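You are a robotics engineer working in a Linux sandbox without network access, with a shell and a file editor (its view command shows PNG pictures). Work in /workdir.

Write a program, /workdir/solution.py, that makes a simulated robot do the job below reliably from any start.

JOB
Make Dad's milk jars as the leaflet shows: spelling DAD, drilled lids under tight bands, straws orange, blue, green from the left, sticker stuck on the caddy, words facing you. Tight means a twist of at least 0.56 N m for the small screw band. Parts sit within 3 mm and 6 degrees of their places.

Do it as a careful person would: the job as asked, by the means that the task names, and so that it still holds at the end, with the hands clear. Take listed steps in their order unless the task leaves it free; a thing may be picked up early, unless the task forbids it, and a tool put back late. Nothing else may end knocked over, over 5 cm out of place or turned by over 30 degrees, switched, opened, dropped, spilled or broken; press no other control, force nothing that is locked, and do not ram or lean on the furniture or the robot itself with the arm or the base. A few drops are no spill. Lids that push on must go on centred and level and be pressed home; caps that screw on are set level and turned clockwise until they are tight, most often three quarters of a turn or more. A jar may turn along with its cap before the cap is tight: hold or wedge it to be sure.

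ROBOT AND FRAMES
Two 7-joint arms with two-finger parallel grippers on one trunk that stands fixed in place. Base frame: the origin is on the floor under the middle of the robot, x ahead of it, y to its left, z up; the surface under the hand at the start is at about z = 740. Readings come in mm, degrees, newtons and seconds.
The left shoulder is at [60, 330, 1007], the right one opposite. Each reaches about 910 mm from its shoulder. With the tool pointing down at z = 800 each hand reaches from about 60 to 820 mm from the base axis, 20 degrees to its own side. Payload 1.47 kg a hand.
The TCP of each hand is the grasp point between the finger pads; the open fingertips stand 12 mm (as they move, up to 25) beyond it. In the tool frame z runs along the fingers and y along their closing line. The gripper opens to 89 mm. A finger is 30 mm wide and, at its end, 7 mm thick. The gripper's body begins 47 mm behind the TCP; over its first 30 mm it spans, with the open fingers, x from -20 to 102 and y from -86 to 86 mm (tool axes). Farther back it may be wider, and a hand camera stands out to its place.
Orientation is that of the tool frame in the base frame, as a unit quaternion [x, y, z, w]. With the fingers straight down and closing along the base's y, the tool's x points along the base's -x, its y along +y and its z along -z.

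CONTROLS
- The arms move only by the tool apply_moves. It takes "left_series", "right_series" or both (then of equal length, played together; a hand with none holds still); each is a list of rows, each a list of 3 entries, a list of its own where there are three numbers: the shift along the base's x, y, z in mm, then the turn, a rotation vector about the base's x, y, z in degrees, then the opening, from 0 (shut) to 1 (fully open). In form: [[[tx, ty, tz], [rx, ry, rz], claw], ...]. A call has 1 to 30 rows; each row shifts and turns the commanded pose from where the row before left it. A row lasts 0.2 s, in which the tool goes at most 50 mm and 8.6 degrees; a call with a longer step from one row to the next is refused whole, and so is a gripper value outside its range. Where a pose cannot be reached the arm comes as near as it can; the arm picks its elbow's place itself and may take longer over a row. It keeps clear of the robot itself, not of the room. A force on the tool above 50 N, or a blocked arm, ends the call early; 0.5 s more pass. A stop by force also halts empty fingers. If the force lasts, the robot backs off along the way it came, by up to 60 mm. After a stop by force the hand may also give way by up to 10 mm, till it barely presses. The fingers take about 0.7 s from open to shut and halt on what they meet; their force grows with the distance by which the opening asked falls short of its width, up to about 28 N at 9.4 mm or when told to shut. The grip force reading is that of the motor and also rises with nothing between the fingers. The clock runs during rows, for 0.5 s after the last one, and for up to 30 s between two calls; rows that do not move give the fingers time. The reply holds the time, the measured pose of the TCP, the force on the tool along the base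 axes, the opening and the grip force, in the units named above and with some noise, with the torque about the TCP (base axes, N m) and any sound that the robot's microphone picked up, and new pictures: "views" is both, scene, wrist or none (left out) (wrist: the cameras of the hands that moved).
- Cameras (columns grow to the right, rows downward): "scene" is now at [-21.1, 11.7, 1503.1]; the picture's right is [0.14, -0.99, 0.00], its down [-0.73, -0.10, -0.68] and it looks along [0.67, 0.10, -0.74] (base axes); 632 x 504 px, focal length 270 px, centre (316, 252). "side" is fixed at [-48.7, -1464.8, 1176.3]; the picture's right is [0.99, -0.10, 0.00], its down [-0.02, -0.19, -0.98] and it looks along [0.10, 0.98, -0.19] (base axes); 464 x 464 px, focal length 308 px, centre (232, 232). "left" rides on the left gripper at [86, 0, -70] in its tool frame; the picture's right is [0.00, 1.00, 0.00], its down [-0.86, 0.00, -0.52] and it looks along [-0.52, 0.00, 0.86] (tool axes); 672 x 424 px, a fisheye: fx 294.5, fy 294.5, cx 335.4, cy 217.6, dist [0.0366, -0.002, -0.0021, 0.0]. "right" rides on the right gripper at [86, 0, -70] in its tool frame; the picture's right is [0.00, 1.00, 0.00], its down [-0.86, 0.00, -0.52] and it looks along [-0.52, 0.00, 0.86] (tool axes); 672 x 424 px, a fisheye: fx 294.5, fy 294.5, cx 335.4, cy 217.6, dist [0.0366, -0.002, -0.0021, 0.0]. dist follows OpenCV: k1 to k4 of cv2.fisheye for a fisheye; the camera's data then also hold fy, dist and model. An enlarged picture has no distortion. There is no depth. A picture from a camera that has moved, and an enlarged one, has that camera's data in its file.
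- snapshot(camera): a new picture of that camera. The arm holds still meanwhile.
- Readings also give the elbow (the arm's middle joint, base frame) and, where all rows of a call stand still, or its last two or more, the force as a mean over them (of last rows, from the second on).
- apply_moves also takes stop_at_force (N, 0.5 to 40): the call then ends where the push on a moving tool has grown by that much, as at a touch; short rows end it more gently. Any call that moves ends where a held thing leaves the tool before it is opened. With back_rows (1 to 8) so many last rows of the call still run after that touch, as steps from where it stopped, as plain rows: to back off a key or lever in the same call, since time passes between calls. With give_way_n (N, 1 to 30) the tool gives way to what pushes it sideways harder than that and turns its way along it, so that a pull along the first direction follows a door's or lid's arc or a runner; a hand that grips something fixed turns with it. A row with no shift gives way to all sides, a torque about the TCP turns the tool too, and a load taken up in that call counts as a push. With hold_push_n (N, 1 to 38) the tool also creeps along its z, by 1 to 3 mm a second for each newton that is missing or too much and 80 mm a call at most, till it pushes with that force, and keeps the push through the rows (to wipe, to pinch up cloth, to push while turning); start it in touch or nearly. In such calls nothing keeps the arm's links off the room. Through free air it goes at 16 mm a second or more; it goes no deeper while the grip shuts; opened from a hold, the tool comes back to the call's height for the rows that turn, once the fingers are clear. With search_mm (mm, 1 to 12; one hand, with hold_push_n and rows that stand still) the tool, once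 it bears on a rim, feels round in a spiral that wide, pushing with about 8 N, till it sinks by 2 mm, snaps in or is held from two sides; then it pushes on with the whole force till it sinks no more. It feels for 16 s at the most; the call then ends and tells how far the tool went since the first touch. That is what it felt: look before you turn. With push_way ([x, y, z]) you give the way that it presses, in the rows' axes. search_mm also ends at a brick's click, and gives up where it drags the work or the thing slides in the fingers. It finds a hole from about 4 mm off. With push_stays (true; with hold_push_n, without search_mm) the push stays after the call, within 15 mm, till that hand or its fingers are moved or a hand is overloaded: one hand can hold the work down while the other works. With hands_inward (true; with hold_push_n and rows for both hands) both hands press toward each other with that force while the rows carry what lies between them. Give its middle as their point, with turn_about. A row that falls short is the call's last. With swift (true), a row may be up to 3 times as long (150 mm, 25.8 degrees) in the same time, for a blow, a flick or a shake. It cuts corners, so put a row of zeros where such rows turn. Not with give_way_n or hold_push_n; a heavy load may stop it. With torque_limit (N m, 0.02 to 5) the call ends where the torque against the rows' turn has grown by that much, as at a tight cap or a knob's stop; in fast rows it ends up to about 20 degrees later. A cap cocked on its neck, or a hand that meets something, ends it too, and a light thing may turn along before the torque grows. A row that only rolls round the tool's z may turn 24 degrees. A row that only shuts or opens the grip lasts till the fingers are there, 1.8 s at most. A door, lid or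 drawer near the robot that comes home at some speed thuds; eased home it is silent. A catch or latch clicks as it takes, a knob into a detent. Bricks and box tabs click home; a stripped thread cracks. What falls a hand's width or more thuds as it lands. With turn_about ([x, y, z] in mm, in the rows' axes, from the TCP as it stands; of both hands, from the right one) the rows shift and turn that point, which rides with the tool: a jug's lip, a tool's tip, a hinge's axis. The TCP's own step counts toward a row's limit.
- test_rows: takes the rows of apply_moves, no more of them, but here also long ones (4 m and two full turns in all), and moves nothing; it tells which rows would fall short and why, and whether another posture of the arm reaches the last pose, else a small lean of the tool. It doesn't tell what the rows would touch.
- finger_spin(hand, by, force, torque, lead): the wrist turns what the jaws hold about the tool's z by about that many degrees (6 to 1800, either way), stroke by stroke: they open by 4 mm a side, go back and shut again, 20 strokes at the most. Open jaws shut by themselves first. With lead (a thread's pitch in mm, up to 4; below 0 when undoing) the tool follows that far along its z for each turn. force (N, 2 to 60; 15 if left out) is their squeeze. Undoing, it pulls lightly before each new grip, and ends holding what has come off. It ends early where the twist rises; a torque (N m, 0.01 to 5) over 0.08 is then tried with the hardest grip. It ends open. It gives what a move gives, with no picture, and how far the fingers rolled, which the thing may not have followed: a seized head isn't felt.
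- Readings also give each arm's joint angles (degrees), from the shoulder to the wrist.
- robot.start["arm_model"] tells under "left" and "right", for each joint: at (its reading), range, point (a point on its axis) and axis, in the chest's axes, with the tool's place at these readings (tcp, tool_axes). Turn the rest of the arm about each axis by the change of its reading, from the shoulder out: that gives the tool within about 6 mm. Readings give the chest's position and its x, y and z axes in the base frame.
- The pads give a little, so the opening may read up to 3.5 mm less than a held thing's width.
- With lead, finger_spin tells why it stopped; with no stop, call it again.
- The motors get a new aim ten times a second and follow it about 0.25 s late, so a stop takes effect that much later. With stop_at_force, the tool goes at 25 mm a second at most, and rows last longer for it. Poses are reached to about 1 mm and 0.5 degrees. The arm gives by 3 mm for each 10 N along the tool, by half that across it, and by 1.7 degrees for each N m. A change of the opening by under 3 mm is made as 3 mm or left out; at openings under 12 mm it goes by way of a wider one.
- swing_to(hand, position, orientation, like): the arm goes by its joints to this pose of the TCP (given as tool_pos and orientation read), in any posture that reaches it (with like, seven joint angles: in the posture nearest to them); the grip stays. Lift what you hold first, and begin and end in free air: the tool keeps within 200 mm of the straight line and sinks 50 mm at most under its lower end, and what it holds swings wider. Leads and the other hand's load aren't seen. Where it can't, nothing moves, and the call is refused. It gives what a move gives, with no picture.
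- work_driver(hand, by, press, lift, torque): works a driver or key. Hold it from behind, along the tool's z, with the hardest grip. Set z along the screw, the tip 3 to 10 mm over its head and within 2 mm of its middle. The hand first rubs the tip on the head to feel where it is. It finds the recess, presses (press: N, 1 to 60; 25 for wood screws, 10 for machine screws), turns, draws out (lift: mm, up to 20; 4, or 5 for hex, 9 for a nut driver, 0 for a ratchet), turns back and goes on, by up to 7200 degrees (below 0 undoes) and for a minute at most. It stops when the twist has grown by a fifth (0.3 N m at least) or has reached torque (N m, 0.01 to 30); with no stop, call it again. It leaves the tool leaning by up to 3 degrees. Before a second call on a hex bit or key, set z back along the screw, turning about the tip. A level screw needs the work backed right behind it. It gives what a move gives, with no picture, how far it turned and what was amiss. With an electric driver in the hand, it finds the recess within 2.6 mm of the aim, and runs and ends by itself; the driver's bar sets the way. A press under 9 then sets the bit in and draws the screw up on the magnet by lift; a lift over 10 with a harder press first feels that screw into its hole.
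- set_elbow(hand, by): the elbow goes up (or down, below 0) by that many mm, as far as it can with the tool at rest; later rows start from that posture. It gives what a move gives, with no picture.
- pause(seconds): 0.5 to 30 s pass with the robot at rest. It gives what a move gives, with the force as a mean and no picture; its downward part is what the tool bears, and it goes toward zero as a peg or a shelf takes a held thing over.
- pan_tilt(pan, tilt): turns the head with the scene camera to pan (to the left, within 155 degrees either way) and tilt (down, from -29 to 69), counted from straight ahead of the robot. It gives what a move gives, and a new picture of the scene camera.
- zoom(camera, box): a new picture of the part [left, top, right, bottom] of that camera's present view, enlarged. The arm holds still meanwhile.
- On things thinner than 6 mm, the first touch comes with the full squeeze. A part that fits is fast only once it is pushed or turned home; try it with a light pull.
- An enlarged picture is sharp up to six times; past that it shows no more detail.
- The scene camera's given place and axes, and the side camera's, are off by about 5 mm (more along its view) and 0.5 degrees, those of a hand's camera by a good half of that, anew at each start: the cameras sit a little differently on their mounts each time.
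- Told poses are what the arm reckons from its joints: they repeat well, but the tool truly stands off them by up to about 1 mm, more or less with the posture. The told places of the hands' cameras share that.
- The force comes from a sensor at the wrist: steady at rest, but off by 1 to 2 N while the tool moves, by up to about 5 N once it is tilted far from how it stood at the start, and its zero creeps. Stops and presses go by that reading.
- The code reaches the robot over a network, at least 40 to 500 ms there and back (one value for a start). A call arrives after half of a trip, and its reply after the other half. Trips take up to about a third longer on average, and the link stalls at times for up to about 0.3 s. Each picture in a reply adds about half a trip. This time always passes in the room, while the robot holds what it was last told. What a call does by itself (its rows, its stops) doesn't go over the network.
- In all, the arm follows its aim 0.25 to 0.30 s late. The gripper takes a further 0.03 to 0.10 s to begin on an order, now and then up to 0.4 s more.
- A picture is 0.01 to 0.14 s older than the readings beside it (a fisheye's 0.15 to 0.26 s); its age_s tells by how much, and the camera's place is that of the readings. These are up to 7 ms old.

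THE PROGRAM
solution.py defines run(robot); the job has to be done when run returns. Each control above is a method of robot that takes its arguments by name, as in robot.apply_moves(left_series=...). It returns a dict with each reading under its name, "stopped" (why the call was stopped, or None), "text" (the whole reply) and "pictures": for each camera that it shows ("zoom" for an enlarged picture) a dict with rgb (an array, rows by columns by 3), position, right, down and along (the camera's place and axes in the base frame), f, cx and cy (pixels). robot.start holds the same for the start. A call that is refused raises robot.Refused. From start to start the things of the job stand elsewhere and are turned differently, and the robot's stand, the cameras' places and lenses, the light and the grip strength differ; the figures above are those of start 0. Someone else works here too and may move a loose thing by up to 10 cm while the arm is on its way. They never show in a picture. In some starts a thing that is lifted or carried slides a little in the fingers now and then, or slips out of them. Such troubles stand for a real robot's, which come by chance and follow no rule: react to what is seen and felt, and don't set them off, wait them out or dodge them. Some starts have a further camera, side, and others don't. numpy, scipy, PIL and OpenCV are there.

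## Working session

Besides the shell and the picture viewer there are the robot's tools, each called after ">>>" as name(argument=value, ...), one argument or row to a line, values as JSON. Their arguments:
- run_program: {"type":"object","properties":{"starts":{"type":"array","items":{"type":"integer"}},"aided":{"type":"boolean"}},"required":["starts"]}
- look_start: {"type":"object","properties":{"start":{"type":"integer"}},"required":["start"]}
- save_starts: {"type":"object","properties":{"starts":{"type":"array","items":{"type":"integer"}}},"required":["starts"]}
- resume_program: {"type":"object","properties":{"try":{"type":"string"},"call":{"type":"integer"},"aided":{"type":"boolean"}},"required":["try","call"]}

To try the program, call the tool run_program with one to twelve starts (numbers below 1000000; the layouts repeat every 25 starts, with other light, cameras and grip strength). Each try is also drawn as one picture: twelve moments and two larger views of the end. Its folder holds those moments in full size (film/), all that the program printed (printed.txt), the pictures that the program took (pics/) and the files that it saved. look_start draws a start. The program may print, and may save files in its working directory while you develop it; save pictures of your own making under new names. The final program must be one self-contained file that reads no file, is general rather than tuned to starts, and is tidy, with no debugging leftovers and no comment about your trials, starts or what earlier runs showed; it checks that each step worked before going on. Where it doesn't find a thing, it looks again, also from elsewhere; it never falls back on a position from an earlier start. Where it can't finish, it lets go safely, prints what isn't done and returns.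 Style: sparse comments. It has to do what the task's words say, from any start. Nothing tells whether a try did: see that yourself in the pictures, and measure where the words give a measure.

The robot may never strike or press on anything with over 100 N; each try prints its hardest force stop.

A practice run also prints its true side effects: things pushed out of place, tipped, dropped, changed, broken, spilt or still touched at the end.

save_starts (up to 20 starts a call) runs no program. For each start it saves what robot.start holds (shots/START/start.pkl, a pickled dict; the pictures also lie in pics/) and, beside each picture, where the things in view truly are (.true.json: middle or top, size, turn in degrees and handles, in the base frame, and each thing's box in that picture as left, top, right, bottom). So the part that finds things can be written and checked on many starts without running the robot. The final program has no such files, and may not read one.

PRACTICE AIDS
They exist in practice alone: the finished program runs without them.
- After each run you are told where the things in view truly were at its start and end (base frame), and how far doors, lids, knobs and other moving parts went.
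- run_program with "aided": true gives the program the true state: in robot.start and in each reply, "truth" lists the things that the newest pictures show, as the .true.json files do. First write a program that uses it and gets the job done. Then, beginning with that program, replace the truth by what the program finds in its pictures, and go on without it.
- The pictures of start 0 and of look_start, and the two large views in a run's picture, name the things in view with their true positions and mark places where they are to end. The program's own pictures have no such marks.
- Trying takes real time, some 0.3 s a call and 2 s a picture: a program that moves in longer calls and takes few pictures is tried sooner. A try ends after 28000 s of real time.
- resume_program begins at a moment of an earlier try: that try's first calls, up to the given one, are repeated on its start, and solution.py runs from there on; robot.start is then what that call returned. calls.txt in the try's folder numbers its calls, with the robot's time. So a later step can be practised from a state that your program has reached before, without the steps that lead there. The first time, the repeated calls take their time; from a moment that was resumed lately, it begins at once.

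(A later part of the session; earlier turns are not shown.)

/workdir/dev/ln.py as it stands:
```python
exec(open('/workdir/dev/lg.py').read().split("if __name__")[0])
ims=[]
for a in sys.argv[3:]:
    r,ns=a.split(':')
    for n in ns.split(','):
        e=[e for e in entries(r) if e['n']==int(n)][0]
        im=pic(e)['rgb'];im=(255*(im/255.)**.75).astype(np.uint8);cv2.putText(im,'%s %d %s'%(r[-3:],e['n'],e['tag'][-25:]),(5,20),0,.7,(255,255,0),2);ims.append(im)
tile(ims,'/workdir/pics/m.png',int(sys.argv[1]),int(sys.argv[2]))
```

```bash
cd /workdir && awk '/===== jar 3/{f=1} /===== lid 1/{f=0} f' runs/047_start119/say.txt | cut -c1-210; echo; awk '/===== jar 3/{f=1} f' runs/047_start128/say.txt | cut -c1-210 | sed -n 12,45p
```

```text
#264 698s ===== jar 3 time 385.9
#269 707s place_jar.examine_jar jar 0.65 [609.98 123.09 805.86] yaw 0.0 tilt 0.0 true [611.0, 122.0] yaw -89 tilt 0 z [746.0, 841.0]
#269 708s place_jar.examine_jar read_label 0.69 A yaw -179.0
#273 721s place_jar.look_down.see jar 0.73 [610.81 122.17 806.89] yaw 0.0 tilt 0.0 true [611.0, 122.0] yaw -89 tilt 0 z [746.0, 841.0]
#282 730s place_jar.confirm.see jar 0.64 [610.5  121.46 805.99] yaw 0.0 tilt 0.0 true [611.0, 122.0] yaw -89 tilt 0 z [746.0, 841.0]
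#283 734s    place_jar left [611.2, 121.8, 815.6] F [-0.4, 0.3, 0.7] T [-0.03, -0.08, 0.0] gap 68.8 
#288 756s    place_jar.carry left [439.8, 183.5, 834.2] F [-0.4, 0.5, -2.1] T [-0.08, -0.09, 0.0] gap 54.4 
#290 759s place_jar.carry held jar [-0.33  0.   10.8 ] slide [0. 0. 0.] tilt 0.3 pos [439.91 183.98 823.3 ] true [440.0, 183.0] yaw -89 tilt 0 z [765.0, 860.0]
#291 764s    place_jar.carry left [381.0, 185.0, 833.6] F [-0.5, 0.6, -1.9] T [-0.07, -0.09, 0.0] gap 54.4 
#293 767s place_jar.carry held jar [-0.33  0.   10.8 ] slide [0. 0. 0.] tilt 0.3 pos [381.24 185.3  822.8 ] true [381.0, 184.0] yaw -90 tilt 1 z [763.0, 859.0]
#294 770s    place_jar.carry left [381.5, 183.9, 852.4] F [-0.2, 0.4, -1.9] T [-0.05, -0.06, 0.0] gap 54.4 
#296 773s place_jar.carry held jar [-0.33  0.   10.8 ] slide [0. 0. 0.] tilt 0.3 pos [381.2 184.4 841.1] true [381.0, 183.0] yaw -90 tilt 1 z [782.0, 877.0]
#297 788s    place_jar.carry left [381.1, -5.8, 852.2] F [-0.2, 0.2, -1.8] T [-0.01, -0.06, 0.0] gap 54.4 
#299 791s place_jar.carry held jar [-0.33  0.   10.8 ] slide [0. 0. 0.] tilt 0.3 pos [381.1  -5.4 841.5] true [381.0, -6.0] yaw -90 tilt 1 z [782.0, 878.0]
#300 793s place_jar.confirm_caddy.confirm.see caddy 0.66 [426.71  -5.43 774.  ] yaw -0.1 tilt 0.0 true [427.0, -6.0] yaw -90 tilt 0 z [740.0, 774.0]
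#301 799s    place_jar.carry left [453.4, -5.2, 851.8] F [-0.7, 0.3, -1.8] T [-0.02, -0.12, 0.0] gap 54.4 
#303 803s place_jar.carry held jar [-0.33  0.   10.8 ] slide [0. 0. 0.] tilt 0.3 pos [453.2  -4.9 841.1] true [453.0, -6.0] yaw -90 tilt 0 z [782.0, 877.0]
#304 804s INJECT drop ('jar 3', 'place_jar.seat.bring') [452.0, -6.3, 850.9]
#307 823s TROUBLE place_jar.seat.look.feel the jar is not in the hand
#308 825s    place_jar.carry left [452.4, -6.0, 851.4] F [-0.6, 0.3, 0.1] T [-0.03, -0.14, -0.01] gap 45.2 
#309 827s TROUBLE place_jar.carry.look.feel the jar is not in the hand
#312 836s    let_go.set_down left [452.5, -6.0, 851.4] F [-0.7, 0.1, 0.5] T [0.0, -0.08, -0.01] gap 45.2 stopped in row 4 (left hand): the force on the tool changed by as much
#319 847s survey caddy 0.67(418,5) 0.61(471,0) 0.54(424,76) 0.52(854,294) 0.50(880,-271) 0.49(474,73)
#324 855s place_jar.visit_caddy.measure_caddy.see caddy 0.66 [427.29  -4.23 774.67] yaw -0.3 tilt 0.0 true [427.0, -6.0] yaw -90 tilt 0 z [740.0, 774.0]
#327 859s place_jar.visit_caddy.measure_caddy.see caddy 0.63 [427.42  -4.56 773.95] yaw -0.2 tilt 0.0 true [427.0, -6.0] yaw -90 tilt 0 z [740.0, 774.0]
#330 865s place_jar.examine_jar jar 0.52 [452.68  -6.23 810.83] yaw 0.0 tilt 0.0 true [452.0, -7.0] yaw -91 tilt 0 z [752.0, 847.0]
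#330 866s place_jar.examine_jar read_label 0.53 A yaw 174.5
#333 873s place_jar.examine_jar jar 0.58 [453.29  -6.25 811.8 ] yaw 0.0 tilt 0.0 true [452.0, -7.0] yaw -91 tilt 0 z [752.0, 847.0]
#333 873s place_jar.examine_jar read_label 0.27 D yaw 76.0
#336 881s place_jar.examine_jar jar 0.60 [452.91  -7.07 811.59] yaw 0.0 tilt 0.0 true [452.0, -7.0] yaw -91 tilt 0 z [752.0, 847.0]
#336 882s place_jar.examine_jar read_label 0.24 D yaw -10.7
#339 889s place_jar.examine_jar jar 0.46 [461.03  -1.2  837.27] yaw 0.0 tilt 0.0 true [452.0, -7.0] yaw -91 tilt 0 z [752.0, 847.0]
#339 890s place_jar.examine_jar read_label 0.25 D yaw 153.6
#343 903s place_jar.examine_jar jar 0.59 [453.01  -5.69 811.58] yaw 0.0 tilt 0.0 true [452.0, -7.0] yaw -91 tilt 0 z [752.0, 847.0]
#343 903s place_jar.examine_jar read_label 0.33 A yaw 13.7
#346 911s place_jar.examine_jar jar 0.51 [453.15  -6.57 811.35] yaw 0.0 tilt 0.0 true [452.0, -7.0] yaw -91 tilt 0 z [752.0, 847.0]
#346 912s place_jar.examine_jar read_label 0.25 D yaw -61.7
#349 920s place_jar.examine_jar jar 0.59 [452.61  -6.75 811.74] yaw 0.0 tilt 0.0 true [452.0, -7.0] yaw -91 tilt 0 z [752.0, 847.0]
#349 921s place_jar.examine_jar read_label 0.27 D yaw -151.0
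#352 928s place_jar.examine_jar jar 0.44 [433.    -3.   834.42] yaw 0.0 tilt 0.0 true [452.0, -7.0] yaw -91 tilt 0 z [752.0, 847.0]
#352 928s place_jar.examine_jar read_label 0.32 D yaw 124.7
#352 928s TROUBLE place_jar.examine_jar no jar with a label that is wanted
#356 939s survey jar 0.62(453,76) 0.47(456,0) 0.44(454,-69)
#360 946s place_jar.examine_jar jar 0.51 [452.79  -6.05 810.58] yaw 0.0 tilt 0.0 true [452.0, -7.0] yaw -91 tilt 0 z [752.0, 847.0]
#360 948s place_jar.examine_jar read_label 0.52 A yaw 174.4
#363 956s place_jar.examine_jar jar 0.58 [453.13  -6.02 811.59] yaw 0.0 tilt 0.0 true [452.0, -7.0] yaw -91 tilt 0 z [752.0, 847.0]
#363 958s place_jar.examine_jar read_label 0.28 D yaw 74.6
#366 965s place_jar.examine_jar jar 0.60 [452.91  -6.9  811.83] yaw 0.0 tilt 0.0 true [452.0, -7.0] yaw -91 tilt 0 z [752.0, 847.0]
#366 967s place_jar.examine_jar read_label 0.24 A yaw -109.9
#369 974s place_jar.examine_jar jar 0.56 [452.28  -6.29 811.26] yaw 0.0 tilt 0.0 true [452.0, -7.0] yaw -91 tilt 0 z [752.0, 847.0]
#369 975s place_jar.examine_jar read_label 0.66 A yaw 175.5
#372 981s place_jar.look_down.see jar 0.74 [452.59  -6.39 812.41] yaw 0.0 tilt 0.0 true [452.0, -7.0] yaw -91 tilt 0 z [752.0, 847.0]
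#375 985s place_jar.confirm.see jar 0.58 [452.63  -6.76 811.91] yaw 0.0 tilt 0.0 true [452.0, -7.0] yaw -91 tilt 0 z [752.0, 847.0]
#376 989s    place_jar left [452.5, -6.1, 816.3] F [-0.5, 0.3, 0.0] T [-0.03, -0.08, 0.0] gap 68.8 
#381 1003s    place_jar.carry left [381.3, -4.1, 852.0] F [-0.3, 0.3, -2.1] T [-0.03, -0.05, 0.0] gap 55.2 
#383 1006s place_jar.carry held jar [ 0.35  0.   11.6 ] slide [0. 0. 0.] tilt 0.3 pos [381.6   -4.35 840.5 ] true [382.0, -5.0] yaw -88 tilt 0 z [788.0, 883.0]
#384 1008s place_jar.confirm_caddy.confirm.see caddy 0.64 [426.78  -5.33 774.25] yaw -0.2 tilt 0.0 true [427.0, -6.0] yaw -90 tilt 0 z [740.0, 774.0]
#385 1014s    place_jar.carry left [452.6, -5.1, 853.0] F [-0.2, 0.1, -1.9] T [-0.02, -0.04, -0.01] gap 55.2 
#387 1017s place_jar.carry held jar [0.35 0.   7.09] slide [ 0.    0.   -4.51] tilt 0.3 pos [452.2   -5.57 845.91] true [453.0, -6.0] yaw -88 tilt 0 z [789.0, 884.0]
#390 1022s place_jar.seat held jar [0.35 0.   4.06] slide [ 0.    0.   -3.03] tilt 0.3 pos [453.39  -5.72 843.74] true [454.0, -6.0] yaw -88 tilt 0 z [784.0, 879.0]
#398 1038s    place_jar.seat.lower left [452.9, -5.5, 832.6] F [-0.4, 0.4, -1.6] T [-0.02, -0.06, -0.01] gap 55.2 stopped in row 10 (left hand): the force on the tool changed by as muc
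#402 1051s    place_jar.seat.lower left [452.0, -4.5, 815.9] F [-0.3, -0.2, -1.7] T [-0.06, -0.08, 0.01] gap 54.8 stopped in row 19 (left hand): the force on the tool changed by as muc

#278 828s place_jar.carry held jar [ 1.31  0.   11.  ] slide [0. 0. 0.] tilt 0.1 pos [380.18 187.04 841.4 ] true [380.0, 187.0] yaw -89 tilt 0 z [782.0, 877.0]
#279 844s    place_jar.carry left [382.2, -4.4, 852.0] F [0.2, 0.3, -1.8] T [-0.02, 0.04, -0.02] gap 54.4 
#281 847s place_jar.carry held jar [ 1.31  0.   11.  ] slide [0. 0. 0.] tilt 0.1 pos [382.21  -2.87 841.2 ] true [382.0, -3.0] yaw -89 tilt 0 z [782.0, 877.0]
#282 849s place_jar.confirm_caddy.confirm.see caddy 0.66 [428.48  -2.47 773.18] yaw 0.4 tilt 0.0 true [429.0, -2.0] yaw -90 tilt 0 z [740.0, 774.0]
#283 855s    place_jar.carry left [455.1, -3.2, 851.9] F [0.1, 0.2, -1.9] T [-0.02, 0.02, -0.02] gap 54.4 
#285 859s place_jar.carry held jar [ 1.31  0.   11.  ] slide [0. 0. 0.] tilt 0.1 pos [454.87  -2.77 840.99] true [455.0, -4.0] yaw -89 tilt 0 z [782.0, 877.0]
#286 864s INJECT drop ('jar 3', 'place_jar.seat.bring') [455.0, -3.2, 852.2]
#289 900s TROUBLE place_jar.seat.look.feel the jar is not in the hand
#289 900s TROUBLE place_jar.carry.weigh the jar has slipped
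#292 909s    let_go.set_down left [454.4, -3.5, 853.3] F [1.2, 0.4, 0.9] T [-0.05, 0.0, 0.0] gap 49.1 stopped in row 4 (left hand): the force on the tool changed by as much
#299 922s survey caddy 0.67(433,-2) 0.63(486,-2) 0.52(539,-59) 0.52(468,-56) 0.50(669,-192) 0.50(554,-233)
#304 929s place_jar.visit_caddy.measure_caddy.see caddy 0.64 [428.4   -2.87 775.74] yaw 0.6 tilt 0.0 true [428.0, -2.0] yaw -90 tilt 0 z [740.0, 774.0]
#307 932s place_jar.visit_caddy.measure_caddy.see caddy 0.57 [428.93  -2.85 780.37] yaw 0.4 tilt 0.0 true [428.0, -2.0] yaw -90 tilt 0 z [740.0, 774.0]
#310 937s place_jar.examine_jar jar 0.40 [447.04 -46.52 834.83] yaw 0.0 tilt 0.0 true [455.0, -77.0] yaw -90 tilt 0 z [752.0, 847.0]
#310 938s place_jar.examine_jar read_label 0.27 D yaw 156.7
#313 946s place_jar.examine_jar jar 0.60 [455.76 -74.9  811.87] yaw 0.0 tilt 0.0 true [455.0, -77.0] yaw -90 tilt 0 z [752.0, 847.0]
#313 946s TROUBLE place_jar.examine_jar no jar with a label that is wanted
#317 954s survey jar 0.50(469,-77) 0.46(471,70)
#320 961s survey jar 0.50(469,-77) 0.46(473,70)
#326 972s survey jar 
#326 972s TROUBLE place_jar no jar was found
#333 983s survey caddy 0.67(433,-2) 0.63(486,-2) 0.52(545,-59) 0.52(462,-53) 0.50(554,-233) 0.50(669,-192)
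#338 991s place_jar.visit_caddy.measure_caddy.see caddy 0.64 [428.77  -3.14 776.61] yaw 0.5 tilt 0.0 true [428.0, -2.0] yaw -90 tilt 0 z [740.0, 774.0]
#341 995s place_jar.visit_caddy.measure_caddy.see caddy 0.58 [428.73  -2.58 776.29] yaw 0.4 tilt 0.0 true [428.0, -2.0] yaw -90 tilt 0 z [740.0, 774.0]
#345 1002s survey jar 0.50(469,-77) 0.46(471,70)
#348 1007s survey jar 0.50(469,-77) 0.46(471,70)
#354 1017s survey jar 0.42(452,69)
#354 1017s TROUBLE place_jar no jar was found
#361 1028s survey caddy 0.67(433,-2) 0.63(486,-2) 0.52(462,-53) 0.52(539,-62) 0.50(669,-192) 0.50(554,-233)
#366 1035s place_jar.visit_caddy.measure_caddy.see caddy 0.64 [428.77  -3.09 776.56] yaw 0.4 tilt 0.0 true [428.0, -2.0] yaw -90 tilt 0 z [740.0, 774.0]
#369 1039s place_jar.visit_caddy.measure_caddy.see caddy 0.57 [428.71  -2.8  779.6 ] yaw 0.4 tilt 0.0 true [428.0, -2.0] yaw -90 tilt 0 z [740.0, 774.0]
#373 1046s survey jar 0.50(469,-77) 0.46(473,70)
#376 1052s survey jar 0.50(469,-77) 0.46(471,70)
#382 1061s survey jar 0.42(574,-227)
```

```bash
cd /workdir && awk '/===== jar 1/{f=1} /===== jar 2/{f=0} f' runs/047_start135/say.txt | cut -c1-210 | head -60
```

```text
#129 393s ===== jar 1 time 190.2
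#133 402s survey jar 0.63(592,264) 0.59(579,357) 0.49(567,448)
#137 410s place_jar.examine_jar jar 0.61 [582.86 453.69 806.42] yaw 0.0 tilt 0.0 true [584.0, 454.0] yaw 79 tilt 0 z [746.0, 841.0]
#137 411s place_jar.examine_jar read_label 0.24 A yaw 119.0
#140 420s place_jar.examine_jar jar 0.69 [584.02 454.42 806.48] yaw 0.0 tilt 0.0 true [584.0, 454.0] yaw 79 tilt 0 z [746.0, 841.0]
#140 421s place_jar.examine_jar read_label 0.25 D yaw 36.3
#143 428s place_jar.examine_jar jar 0.74 [585.4  453.47 806.52] yaw 0.0 tilt 0.0 true [584.0, 454.0] yaw 79 tilt 0 z [746.0, 841.0]
#143 430s place_jar.examine_jar read_label 0.80 D yaw -11.2
#146 437s place_jar.look_down.see jar 0.68 [584.49 454.54 806.66] yaw 0.0 tilt 0.0 true [584.0, 454.0] yaw 79 tilt 0 z [746.0, 841.0]
#149 441s place_jar.confirm.see jar 0.66 [584.07 454.22 806.38] yaw 0.0 tilt 0.0 true [584.0, 454.0] yaw 79 tilt 0 z [746.0, 841.0]
#150 445s    place_jar left [584.6, 454.4, 815.4] F [-0.4, 0.0, 0.1] T [0.01, -0.04, 0.01] gap 68.8 
#155 467s    place_jar.carry left [440.1, 454.7, 834.0] F [-0.2, 0.1, -2.3] T [0.0, -0.01, 0.01] gap 54.5 
#157 470s place_jar.carry held jar [ 0.09 -0.   17.05] slide [0.   0.   6.35] tilt 0.0 pos [440.32 454.59 816.85] true [440.0, 454.0] yaw 79 tilt 0 z [757.0, 853.0]
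#158 494s    place_jar.carry left [381.9, 186.9, 840.0] F [-0.3, -0.1, -2.0] T [0.02, -0.04, 0.01] gap 54.5 
#159 497s    place_jar.carry left [382.2, 183.8, 840.2] F [-0.1, 0.0, -2.4] T [0.01, -0.01, 0.0] gap 54.5 
#161 500s place_jar.carry held jar [ 0.09 -0.   17.05] slide [0. 0. 0.] tilt 0.0 pos [382.2  183.85 823.15] true [382.0, 184.0] yaw -90 tilt 0 z [763.0, 859.0]
#162 504s    place_jar.carry left [381.2, 184.1, 858.2] F [-0.4, 0.1, -2.5] T [0.0, -0.04, 0.0] gap 54.5 
#162 504s INJECT drop ('jar 1', 'place_jar.carry') [381.2, 184.1, 858.2]
#165 561s TROUBLE place_jar.carry.weigh the jar has slipped
#168 568s    let_go left [381.1, 183.8, 870.8] F [-0.5, 0.0, 0.1] T [0.0, -0.06, 0.0] gap 0.0 stopped in row 3 (left hand): the held thing left the tool; the comman
#173 581s survey caddy 0.83(418,-8) 0.65(471,-8) 0.65(418,-82) 0.64(418,64) 0.53(471,-82) 0.50(602,-256)
#178 591s place_jar.visit_caddy.measure_caddy.see caddy 0.85 [427.43  -5.86 773.79] yaw 0.2 tilt 0.0 true [428.0, -6.0] yaw -90 tilt 0 z [740.0, 774.0]
#181 595s place_jar.visit_caddy.measure_caddy.see caddy 0.83 [427.44  -6.25 774.26] yaw 0.1 tilt 0.0 true [428.0, -6.0] yaw -90 tilt 0 z [740.0, 774.0]
#185 602s place_jar.examine_jar jar 0.48 [402.63 179.87 830.38] yaw 0.0 tilt 0.0 true [400.0, 183.0] yaw -91 tilt 0 z [740.0, 835.0]
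#185 603s place_jar.examine_jar read_label 0.24 A yaw 152.9
#188 612s place_jar.examine_jar jar 0.47 [400.86 183.49 800.44] yaw 0.0 tilt 0.0 true [400.0, 183.0] yaw -91 tilt 0 z [740.0, 835.0]
#188 613s place_jar.examine_jar read_label 0.24 A yaw -4.1
#191 621s place_jar.examine_jar jar 0.44 [401.01 181.33 799.91] yaw 0.0 tilt 0.0 true [400.0, 183.0] yaw -91 tilt 0 z [740.0, 835.0]
#191 622s place_jar.examine_jar read_label 0.23 A yaw 2.8
#194 631s place_jar.examine_jar jar 0.40 [388.65 170.06 831.01] yaw 0.0 tilt 0.0 true [400.0, 183.0] yaw -91 tilt 0 z [740.0, 835.0]
#194 632s place_jar.examine_jar read_label 0.40 D yaw -171.9
#198 646s place_jar.examine_jar jar 0.58 [399.57 184.06 801.24] yaw 0.0 tilt 0.0 true [400.0, 183.0] yaw -91 tilt 0 z [740.0, 835.0]
#198 647s place_jar.examine_jar read_label 0.19 D yaw 134.8
#201 655s place_jar.examine_jar jar 0.47 [401.08 182.26 799.98] yaw 0.0 tilt 0.0 true [400.0, 183.0] yaw -91 tilt 0 z [740.0, 835.0]
#201 656s place_jar.examine_jar read_label 0.19 D yaw -34.2
#204 665s place_jar.examine_jar jar 0.41 [399.74 180.83 799.63] yaw 0.0 tilt 0.0 true [400.0, 183.0] yaw -91 tilt 0 z [740.0, 835.0]
#204 666s place_jar.examine_jar read_label 0.23 A yaw -30.5
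#207 675s place_jar.examine_jar jar 0.41 [418.28 183.36 806.21] yaw 0.0 tilt 0.0 true [400.0, 183.0] yaw -91 tilt 0 z [740.0, 835.0]
#207 676s place_jar.examine_jar read_label 0.23 D yaw 141.0
#207 676s TROUBLE place_jar.examine_jar no jar with a label that is wanted
#211 688s survey jar 0.63(592,264) 0.58(579,357)
#215 697s place_jar.examine_jar jar 0.69 [591.23 361.27 805.81] yaw 0.0 tilt 0.0 true [592.0, 362.0] yaw -91 tilt 0 z [746.0, 841.0]
#215 698s place_jar.examine_jar read_label 0.77 D yaw 177.6
#219 713s place_jar.look_down.see jar 0.71 [591.71 360.39 806.5 ] yaw 0.0 tilt 0.0 true [592.0, 362.0] yaw -91 tilt 0 z [746.0, 841.0]
#224 720s place_jar.confirm.see jar 0.65 [591.9  360.35 805.83] yaw 0.0 tilt 0.0 true [592.0, 362.0] yaw -91 tilt 0 z [746.0, 841.0]
#225 725s    place_jar left [591.5, 360.6, 816.0] F [-0.2, 0.0, 0.1] T [0.01, -0.01, 0.01] gap 68.8 
#230 747s    place_jar.carry left [440.6, 360.6, 834.2] F [-0.2, 0.1, -1.8] T [0.0, -0.01, 0.02] gap 54.5 
#232 751s place_jar.carry held jar [ 0.2 -0.  11.2] slide [0. 0. 0.] tilt 0.2 pos [440.59 360.4  823.  ] true [441.0, 362.0] yaw -91 tilt 0 z [764.0, 859.0]
#233 766s    place_jar.carry left [398.3, 234.7, 833.5] F [-0.4, 0.1, -2.0] T [0.01, -0.06, 0.01] gap 54.5 stopped in row 10 (left hand): the force on the tool changed by as muc
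#235 772s place_jar.carry held jar [ 0.2 -0.  11.2] slide [0. 0. 0.] tilt 0.2 pos [398.3 234.4 822.6] true [398.0, 235.0] yaw -90 tilt 0 z [764.0, 859.0]
#236 779s    place_jar.carry left [382.6, 188.1, 834.1] F [-0.4, 0.0, -1.8] T [0.02, -0.05, 0.02] gap 54.5 stopped in row 5 (left hand): the force on the tool changed by as much
#238 783s place_jar.carry held jar [ 0.2 -0.  11.2] slide [0. 0. 0.] tilt 0.2 pos [382.59 188.21 822.9 ] true [382.0, 189.0] yaw -89 tilt 1 z [763.0, 860.0]
#239 787s    place_jar.carry left [381.3, 185.6, 834.1] F [-0.4, 0.8, -2.0] T [0.01, -0.01, 0.02] gap 54.5 stopped in row 1 (left hand): the force on the tool changed by as much
#241 791s place_jar.carry held jar [ 0.2 -0.  11.2] slide [0. 0. 0.] tilt 0.2 pos [381.   185.76 823.1 ] true [381.0, 187.0] yaw -89 tilt 1 z [763.0, 860.0]
#242 794s    place_jar.carry left [381.2, 185.8, 834.6] F [-0.4, 1.1, -1.5] T [0.03, -0.03, 0.02] gap 54.5 stopped in row 1 (left hand): the force on the tool changed by as much
#244 799s place_jar.carry held jar [ 0.2 -0.  11.2] slide [0. 0. 0.] tilt 0.2 pos [381.   185.77 823.  ] true [381.0, 187.0] yaw -89 tilt 1 z [763.0, 860.0]
#245 802s    place_jar.carry left [380.7, 185.8, 834.6] F [-0.3, 0.8, -2.1] T [0.02, -0.01, 0.02] gap 54.5 stopped in row 1 (left hand): the force on the tool changed by as much
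#247 806s place_jar.carry held jar [ 0.2 -0.  11.2] slide [0. 0. 0.] tilt 0.2 pos [381.47 185.4  822.9 ] true [381.0, 187.0] yaw -89 tilt 1 z [763.0, 859.0]
#247 806s TROUBLE place_jar.carry the jar catches on something
#250 818s    let_go.set_down left [381.1, 185.8, 810.3] F [-0.4, 0.0, -1.9] T [0.02, -0.05, 0.01] gap 54.5 stopped in row 11 (left hand): the force on the tool changed by as muc
```

```bash
cd /workdir && awk '/===== lid 1/{f=1} f' runs/047_start119/say.txt | cut -c1-210 | head -60; grep -E "^#(40[2-9]|41[0-2]) " runs/047_start119/moves.txt | cut -c1-250
```

```text
#405 1056s ===== lid 1 time 621.2
#408 1059s survey lid 0.87(642,-358) 0.85(646,-266) 0.84(638,-448) 0.59(727,-359) 0.58(445,-79) 0.55(730,-267)
#412 1066s place_lid.fetch.examine.see lid 0.76 [ 652.14 -458.74  762.11] yaw 0.0 tilt 0.0 true [650.0, -459.0] yaw -91 tilt 0 z [758.0, 761.0]
#415 1070s place_lid.fetch.examine.look_down.see lid 0.77 [ 651.89 -458.4   763.09] yaw 0.0 tilt 0.0 true [650.0, -459.0] yaw -91 tilt 0 z [758.0, 761.0]
#420 1076s    place_lid.fetch.take right [652.4, -458.5, 778.8] F [0.7, 0.0, -0.1] T [0.01, 0.08, 0.0] gap 60.8 
#424 1085s place_lid.fetch.take.__init__ lid 0.68 [ 653.47 -458.71  762.21] yaw 0.0 tilt 0.0 true [652.0, -459.0] yaw -91 tilt 0 z [758.0, 761.0]
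#429 1104s INJECT drop ('lid 1', 'place_lid.look_down') [452.9, -8.0, 896.7]
#433 1110s place_lid.look_down.see jar 0.71 [454.72  69.23 813.09] yaw 0.0 tilt 0.0 true [453.0, 68.0] yaw -90 tilt 0 z [752.0, 847.0]
#433 1110s TROUBLE place_lid.look.feel the lid is not in the hand
#441 1123s survey caddy 0.68(418,5) 0.60(471,0) 0.53(418,76) 0.52(866,297) 0.50(881,-268) 0.49(477,73)
#446 1130s place_lid.visit_caddy.measure_caddy.see caddy 0.62 [428.41  -4.78 775.45] yaw -0.3 tilt 0.0 true [427.0, -6.0] yaw -90 tilt 0 z [740.0, 774.0]
#449 1133s place_lid.visit_caddy.measure_caddy.see caddy 0.59 [428.77  -5.01 775.38] yaw -0.2 tilt 0.0 true [427.0, -6.0] yaw -90 tilt 0 z [740.0, 774.0]
#452 1137s place_lid.fetch.examine.see lid 0.46 [421.1   39.28 846.4 ] yaw 0.0 tilt 0.0 true [453.0, -9.0] yaw -92 tilt 2 z [845.0, 850.0]
#452 1137s TROUBLE place_lid.fetch.examine.see the lid is not where it was
#455 1140s place_lid.fetch.examine.see lid 0.42 [437.06  18.73 780.79] yaw 0.0 tilt 0.0 true [453.0, -9.0] yaw -92 tilt 2 z [845.0, 850.0]
#455 1140s TROUBLE place_lid.fetch.examine.see the lid is not where it was
#459 1146s survey lid 0.87(642,-358) 0.85(646,-266) 0.59(446,-79) 0.59(730,-267) 0.57(724,-450) 0.56(446,85)
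#463 1153s place_lid.fetch.examine.see lid 0.75 [ 654.94 -366.89  762.54] yaw 0.0 tilt 0.0 true [653.0, -367.0] yaw -91 tilt 0 z [758.0, 761.0]
#466 1156s place_lid.fetch.examine.look_down.see lid 0.82 [ 654.72 -366.27  762.98] yaw 0.0 tilt 0.0 true [653.0, -367.0] yaw -91 tilt 0 z [758.0, 761.0]
#471 1162s    place_lid.fetch.take right [654.4, -366.7, 779.0] F [0.5, -0.1, 0.1] T [0.03, 0.08, 0.0] gap 60.8 
#475 1170s place_lid.fetch.take.__init__ lid 0.67 [ 655.87 -366.68  762.27] yaw 0.0 tilt 0.0 true [654.0, -367.0] yaw -91 tilt 0 z [758.0, 761.0]
#482 1189s place_lid.look_down.see jar 0.71 [455.14  69.21 813.33] yaw 0.0 tilt 0.0 true [453.0, 68.0] yaw -90 tilt 0 z [752.0, 847.0]
#483 1190s place_lid held lid [ 0.43  1.17 18.3 ] slide [0. 0. 0.] tilt 0.0 pos [456.07  -8.27 878.1 ] true [455.0, -9.0] yaw -91 tilt 0 z [875.0, 878.0]
#491 1209s    place_lid.lower right [453.8, 69.3, 867.4] F [0.5, 0.0, 0.2] T [0.01, 0.06, 0.0] gap 46.8 stopped in row 8 (right hand): the force on the tool changed by as muc
#496 1215s place_lid.look_down.see lid 0.85 [455.27  68.97 851.15] yaw 0.0 tilt 0.0 true [454.0, 68.0] yaw -91 tilt 0 z [846.0, 849.0]
#496 1215s ===== lid 2 time 729.6
#499 1220s place_lid.fetch.examine.see lid 0.75 [ 656.9  -274.61  762.22] yaw 0.0 tilt 0.0 true [655.0, -275.0] yaw -91 tilt 0 z [758.0, 761.0]
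#502 1224s place_lid.fetch.examine.look_down.see lid 0.81 [ 656.51 -274.56  762.84] yaw 0.0 tilt 0.0 true [655.0, -275.0] yaw -91 tilt 0 z [758.0, 761.0]
#505 1228s    place_lid.fetch.take right [656.5, -273.9, 778.8] F [0.6, -0.2, 0.1] T [0.04, 0.08, 0.0] gap 60.4 
#509 1235s place_lid.fetch.take.__init__ lid 0.72 [ 657.87 -274.96  762.35] yaw 0.0 tilt 0.0 true [656.0, -275.0] yaw -91 tilt 0 z [758.0, 761.0]
#516 1252s place_lid.look_down.see jar 0.14 [459.9   -5.75 811.32] yaw 0.0 tilt 0.0 true [452.0, -5.0] yaw -88 tilt 0 z [752.0, 847.0]
#516 1252s TROUBLE place_lid.look_down.see the jar is not where it was
#518 1266s    let_go.set_down right [394.2, -205.0, 785.1] F [1.0, -0.1, -0.1] T [0.03, 0.14, 0.0] gap 46.8 
#519 1270s    let_go.set_down right [394.5, -205.0, 764.2] F [0.6, -0.1, 0.4] T [0.03, 0.05, -0.01] gap 46.8 stopped in row 8 (right hand): the force on the tool changed by as muc
#528 1283s survey caddy 0.70(418,2) 0.61(474,0) 0.54(418,76) 0.51(866,297) 0.50(881,-268) 0.50(477,73)
#533 1290s place_lid.visit_caddy.measure_caddy.see caddy 0.60 [428.13  -4.69 775.19] yaw -0.3 tilt 0.0 true [427.0, -6.0] yaw -90 tilt 0 z [740.0, 774.0]
#536 1293s place_lid.visit_caddy.measure_caddy.see caddy 0.57 [428.51  -5.07 775.25] yaw -0.1 tilt 0.0 true [427.0, -6.0] yaw -90 tilt 0 z [740.0, 774.0]
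#539 1297s place_lid.fetch.examine.see lid 0.52 [453.95  -7.91 851.64] yaw 0.0 tilt 0.0 true [453.0, -9.0] yaw -92 tilt 2 z [845.0, 850.0]
#539 1297s TROUBLE place_lid.fetch.examine.see the lid is not where it was
#542 1301s place_lid.fetch.examine.see lid 0.86 [ 395.96 -205.31  745.33] yaw 0.0 tilt 0.0 true [394.0, -206.0] yaw -92 tilt 0 z [740.0, 743.0]
#545 1304s place_lid.fetch.examine.look_down.see lid 0.90 [ 395.92 -205.33  745.47] yaw 0.0 tilt 0.0 true [394.0, -206.0] yaw -92 tilt 0 z [740.0, 743.0]
#553 1316s    place_lid.fetch.take right [396.0, -204.6, 761.6] F [0.6, -0.1, 0.4] T [0.01, 0.07, -0.01] gap 60.4 stopped in row 18 (right hand): the force on the tool changed by as mu
#558 1324s place_lid.fetch.take.__init__ lid 0.80 [ 396.26 -205.3   744.19] yaw 0.0 tilt 0.0 true [395.0, -206.0] yaw -92 tilt 0 z [740.0, 743.0]
#564 1338s place_lid.look_down.see jar 0.14 [451.5   -8.98 811.61] yaw 0.0 tilt 0.0 true [452.0, -5.0] yaw -88 tilt 0 z [752.0, 847.0]
#564 1338s TROUBLE place_lid.look_down.see the jar is not where it was
#566 1355s    let_go.set_down right [393.9, -205.1, 785.5] F [0.4, -0.2, 0.0] T [0.05, 0.06, 0.0] gap 46.8 
#567 1359s    let_go.set_down right [394.5, -204.7, 764.3] F [0.6, -0.2, 0.3] T [0.04, 0.08, 0.0] gap 46.8 stopped in row 8 (right hand): the force on the tool changed by as muc
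#576 1373s survey caddy 0.69(418,5) 0.61(474,2) 0.54(418,76) 0.52(854,294) 0.50(881,-268) 0.50(480,73)
#581 1380s place_lid.visit_caddy.measure_caddy.see caddy 0.61 [428.32  -4.75 775.35] yaw -0.2 tilt 0.0 true [427.0, -6.0] yaw -90 tilt 0 z [740.0, 774.0]
#584 1383s place_lid.visit_caddy.measure_caddy.see caddy 0.58 [428.68  -4.86 775.44] yaw -0.2 tilt 0.0 true [427.0, -6.0] yaw -90 tilt 0 z [740.0, 774.0]
#587 1388s place_lid.fetch.examine.see lid 0.72 [452.98  -7.08 852.39] yaw 0.0 tilt 0.0 true [453.0, -9.0] yaw -92 tilt 2 z [845.0, 850.0]
#590 1391s place_lid.fetch.examine.look_down.see lid 0.72 [453.48  -7.98 851.86] yaw 0.0 tilt 0.0 true [453.0, -9.0] yaw -92 tilt 2 z [845.0, 850.0]
#593 1396s    place_lid.fetch.take right [453.5, -8.6, 867.2] F [0.6, -0.1, -0.1] T [0.02, 0.08, 0.0] gap 60.4 
#597 1408s place_lid.fetch.take.__init__ lid 0.38 [457.82 -10.15 850.94] yaw 0.0 tilt 0.0 true [456.0, -10.0] yaw -93 tilt 3 z [845.0, 851.0]
#597 1408s TROUBLE place_lid.fetch.take.__init__ the lid is not between the fingers
#602 1500s    let_go.set_down right [394.8, -203.0, 900.0] F [-0.4, 0.6, -1.5] T [0.01, 0.03, -0.02] gap 45.2 stopped in row 5 (right hand): the force on the tool changed by as muc
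#611 1564s survey caddy 0.55(386,-133) 0.53(854,294) 0.51(436,-144) 0.50(881,-268) 0.49(530,-314) 0.49(842,-197)
#616 1572s place_lid.visit_caddy.measure_caddy.see caddy 0.64 [ 396.22 -140.32  774.6 ] yaw -11.7 tilt 0.0 true [395.0, -142.0] yaw -101 tilt 0 z [740.0, 774.0]
#619 1576s place_lid.visit_caddy.measure_caddy.see caddy 0.63 [ 396.71 -141.4   774.55] yaw -11.2 tilt 0.0 true [395.0, -142.0] yaw -101 tilt 0 z [740.0, 774.0]
#623 1589s place_lid.fetch.examine.see lid 0.33 [ 413.69 -155.33  847.3 ] yaw 0.0 tilt 0.0 true [400.0, -213.0] yaw -108 tilt 5 z [844.0, 852.0]
#402 616.1 place_jar.seat.lower apply_moves l n24 d[  0.     0.   -31.14] r[0. 0. 0.] g0.0 {'stop_at_force': 3} -> [452.0, -4.5, 815.9] F [-0.3, -0.2, -1.7] T [-0.06, -0.08, 0.01] g 54.8 j [ 14  23  28 116 -16  44 -38] stopped in row 19 (left hand): 
#403 617.2 place_jar apply_moves l n1 d[0. 0. 0.] r[0. 0. 0.] g70.0  -> [452.1, -4.5, 816.0] F [-0.5, 0.0, 0.3] T [0.0, -0.07, 0.01] g 70.4 j [ 14  23  28 116 -16  44 -38] 
#404 618.4 place_jar apply_moves l n3 d[ 0.   0.  74.1] r[0. 0. 0.] g70.0  -> [451.4, -4.4, 890.1] F [-0.5, 0.1, 0.2] T [0.0, -0.08, 0.0] g 70.4 j [ 12  16  31 113 -10  54 -42] 
#405 621.2 place_jar swing_to l  {'hand': 'left', 'position': [300.0, 500.0, 1000.0]} -> [299.5, 500.2, 1000.1] F [-0.1, 0.6, 0.6] T [-0.09, -0.01, 0.0] g 70.4 j [-36 -37   1 144   1  73  54] 
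#406 621.2 place_lid.fetch.survey.<genexpr>.overview zoom r  {'camera': 'scene'}
#407 621.2 place_lid.fetch.survey.<genexpr>.overview zoom r  {'camera': 'scene'}
#408 621.2 place_lid.fetch.survey.<genexpr>.overview zoom r  {'camera': 'scene'}
#409 626.1 place_lid.fetch.examine swing_to r  {'hand': 'right', 'position': [588.743834022183, -448.26258345232395, 930.0]} -> [588.9, -447.9, 929.4] F [0.6, -0.1, -0.1] T [0.03, 0.08, 0.0] g 5.2 j [ -19   16    7  103   -2   61 -101] 
#410 627.5 place_lid.fetch.examine apply_moves r n3 d[ 50. -35. -40.] r[0. 0. 0.] g88.8  -> [639.2, -483.7, 889.6] F [0.5, 0.3, 0.1] T [-0.04, 0.07, -0.01] g 88.8 j [ -20   29    6   90   -3   61 -103] 
#411 628.6 place_lid.fetch.examine.see pause r  {'seconds': 0.5} -> [639.0, -483.4, 889.6] F [0.4, 0.1, 0.0] T [0.0, 0.06, 0.0] g 88.8 j [ -20   29    6   91   -3   61 -103] 
#412 628.6 place_lid.fetch.examine.see zoom r  {'camera': 'right'}
```

```bash
cd /workdir && python3 dev/ln.py 4 400 047_start135:185,188,191,194,198,201,204,207 && python3 - <<'E'
import json
for l in open('/workdir/runs/047_start128/log.jsonl'):
    d=json.loads(l)
    if d['n'] in (304,307):
        print(d['n'],d['tag'],[(t['name'][-16:],t['centre'],t['yaw'],t['tilt'],t['foot_top_z']) for t in d['truth'] if 'jar' in t['name']])
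E
```

```text
304 place_jar.visit_caddy.measure_caddy.see [('oak jar caddy', [428.0, -2.0, 757.0], -90.0, 0, [740.0, 774.0]), ('small mason jar', [455.0, -77.0, 799.0], -90.0, 0, [752.0, 847.0]), ('small mason jar', [454.0, -9.0, 806.0], -90.0, 12, [754.0, 858.0]), ('small mason jar', [454.0, 72.0, 799.0], -89.0, 0, [752.0, 847.0]), ('jar tray', [652.0, 323.0, 760.0], -88.0, 0, [740.0, 780.0])]
307 place_jar.visit_caddy.measure_caddy.see [('oak jar caddy', [428.0, -2.0, 757.0], -90.0, 0, [740.0, 774.0]), ('small mason jar', [455.0, -77.0, 799.0], -90.0, 0, [752.0, 847.0]), ('small mason jar', [454.0, -9.0, 806.0], -90.0, 12, [754.0, 858.0]), ('small mason jar', [454.0, 72.0, 799.0], -89.0, 0, [752.0, 847.0])]
```

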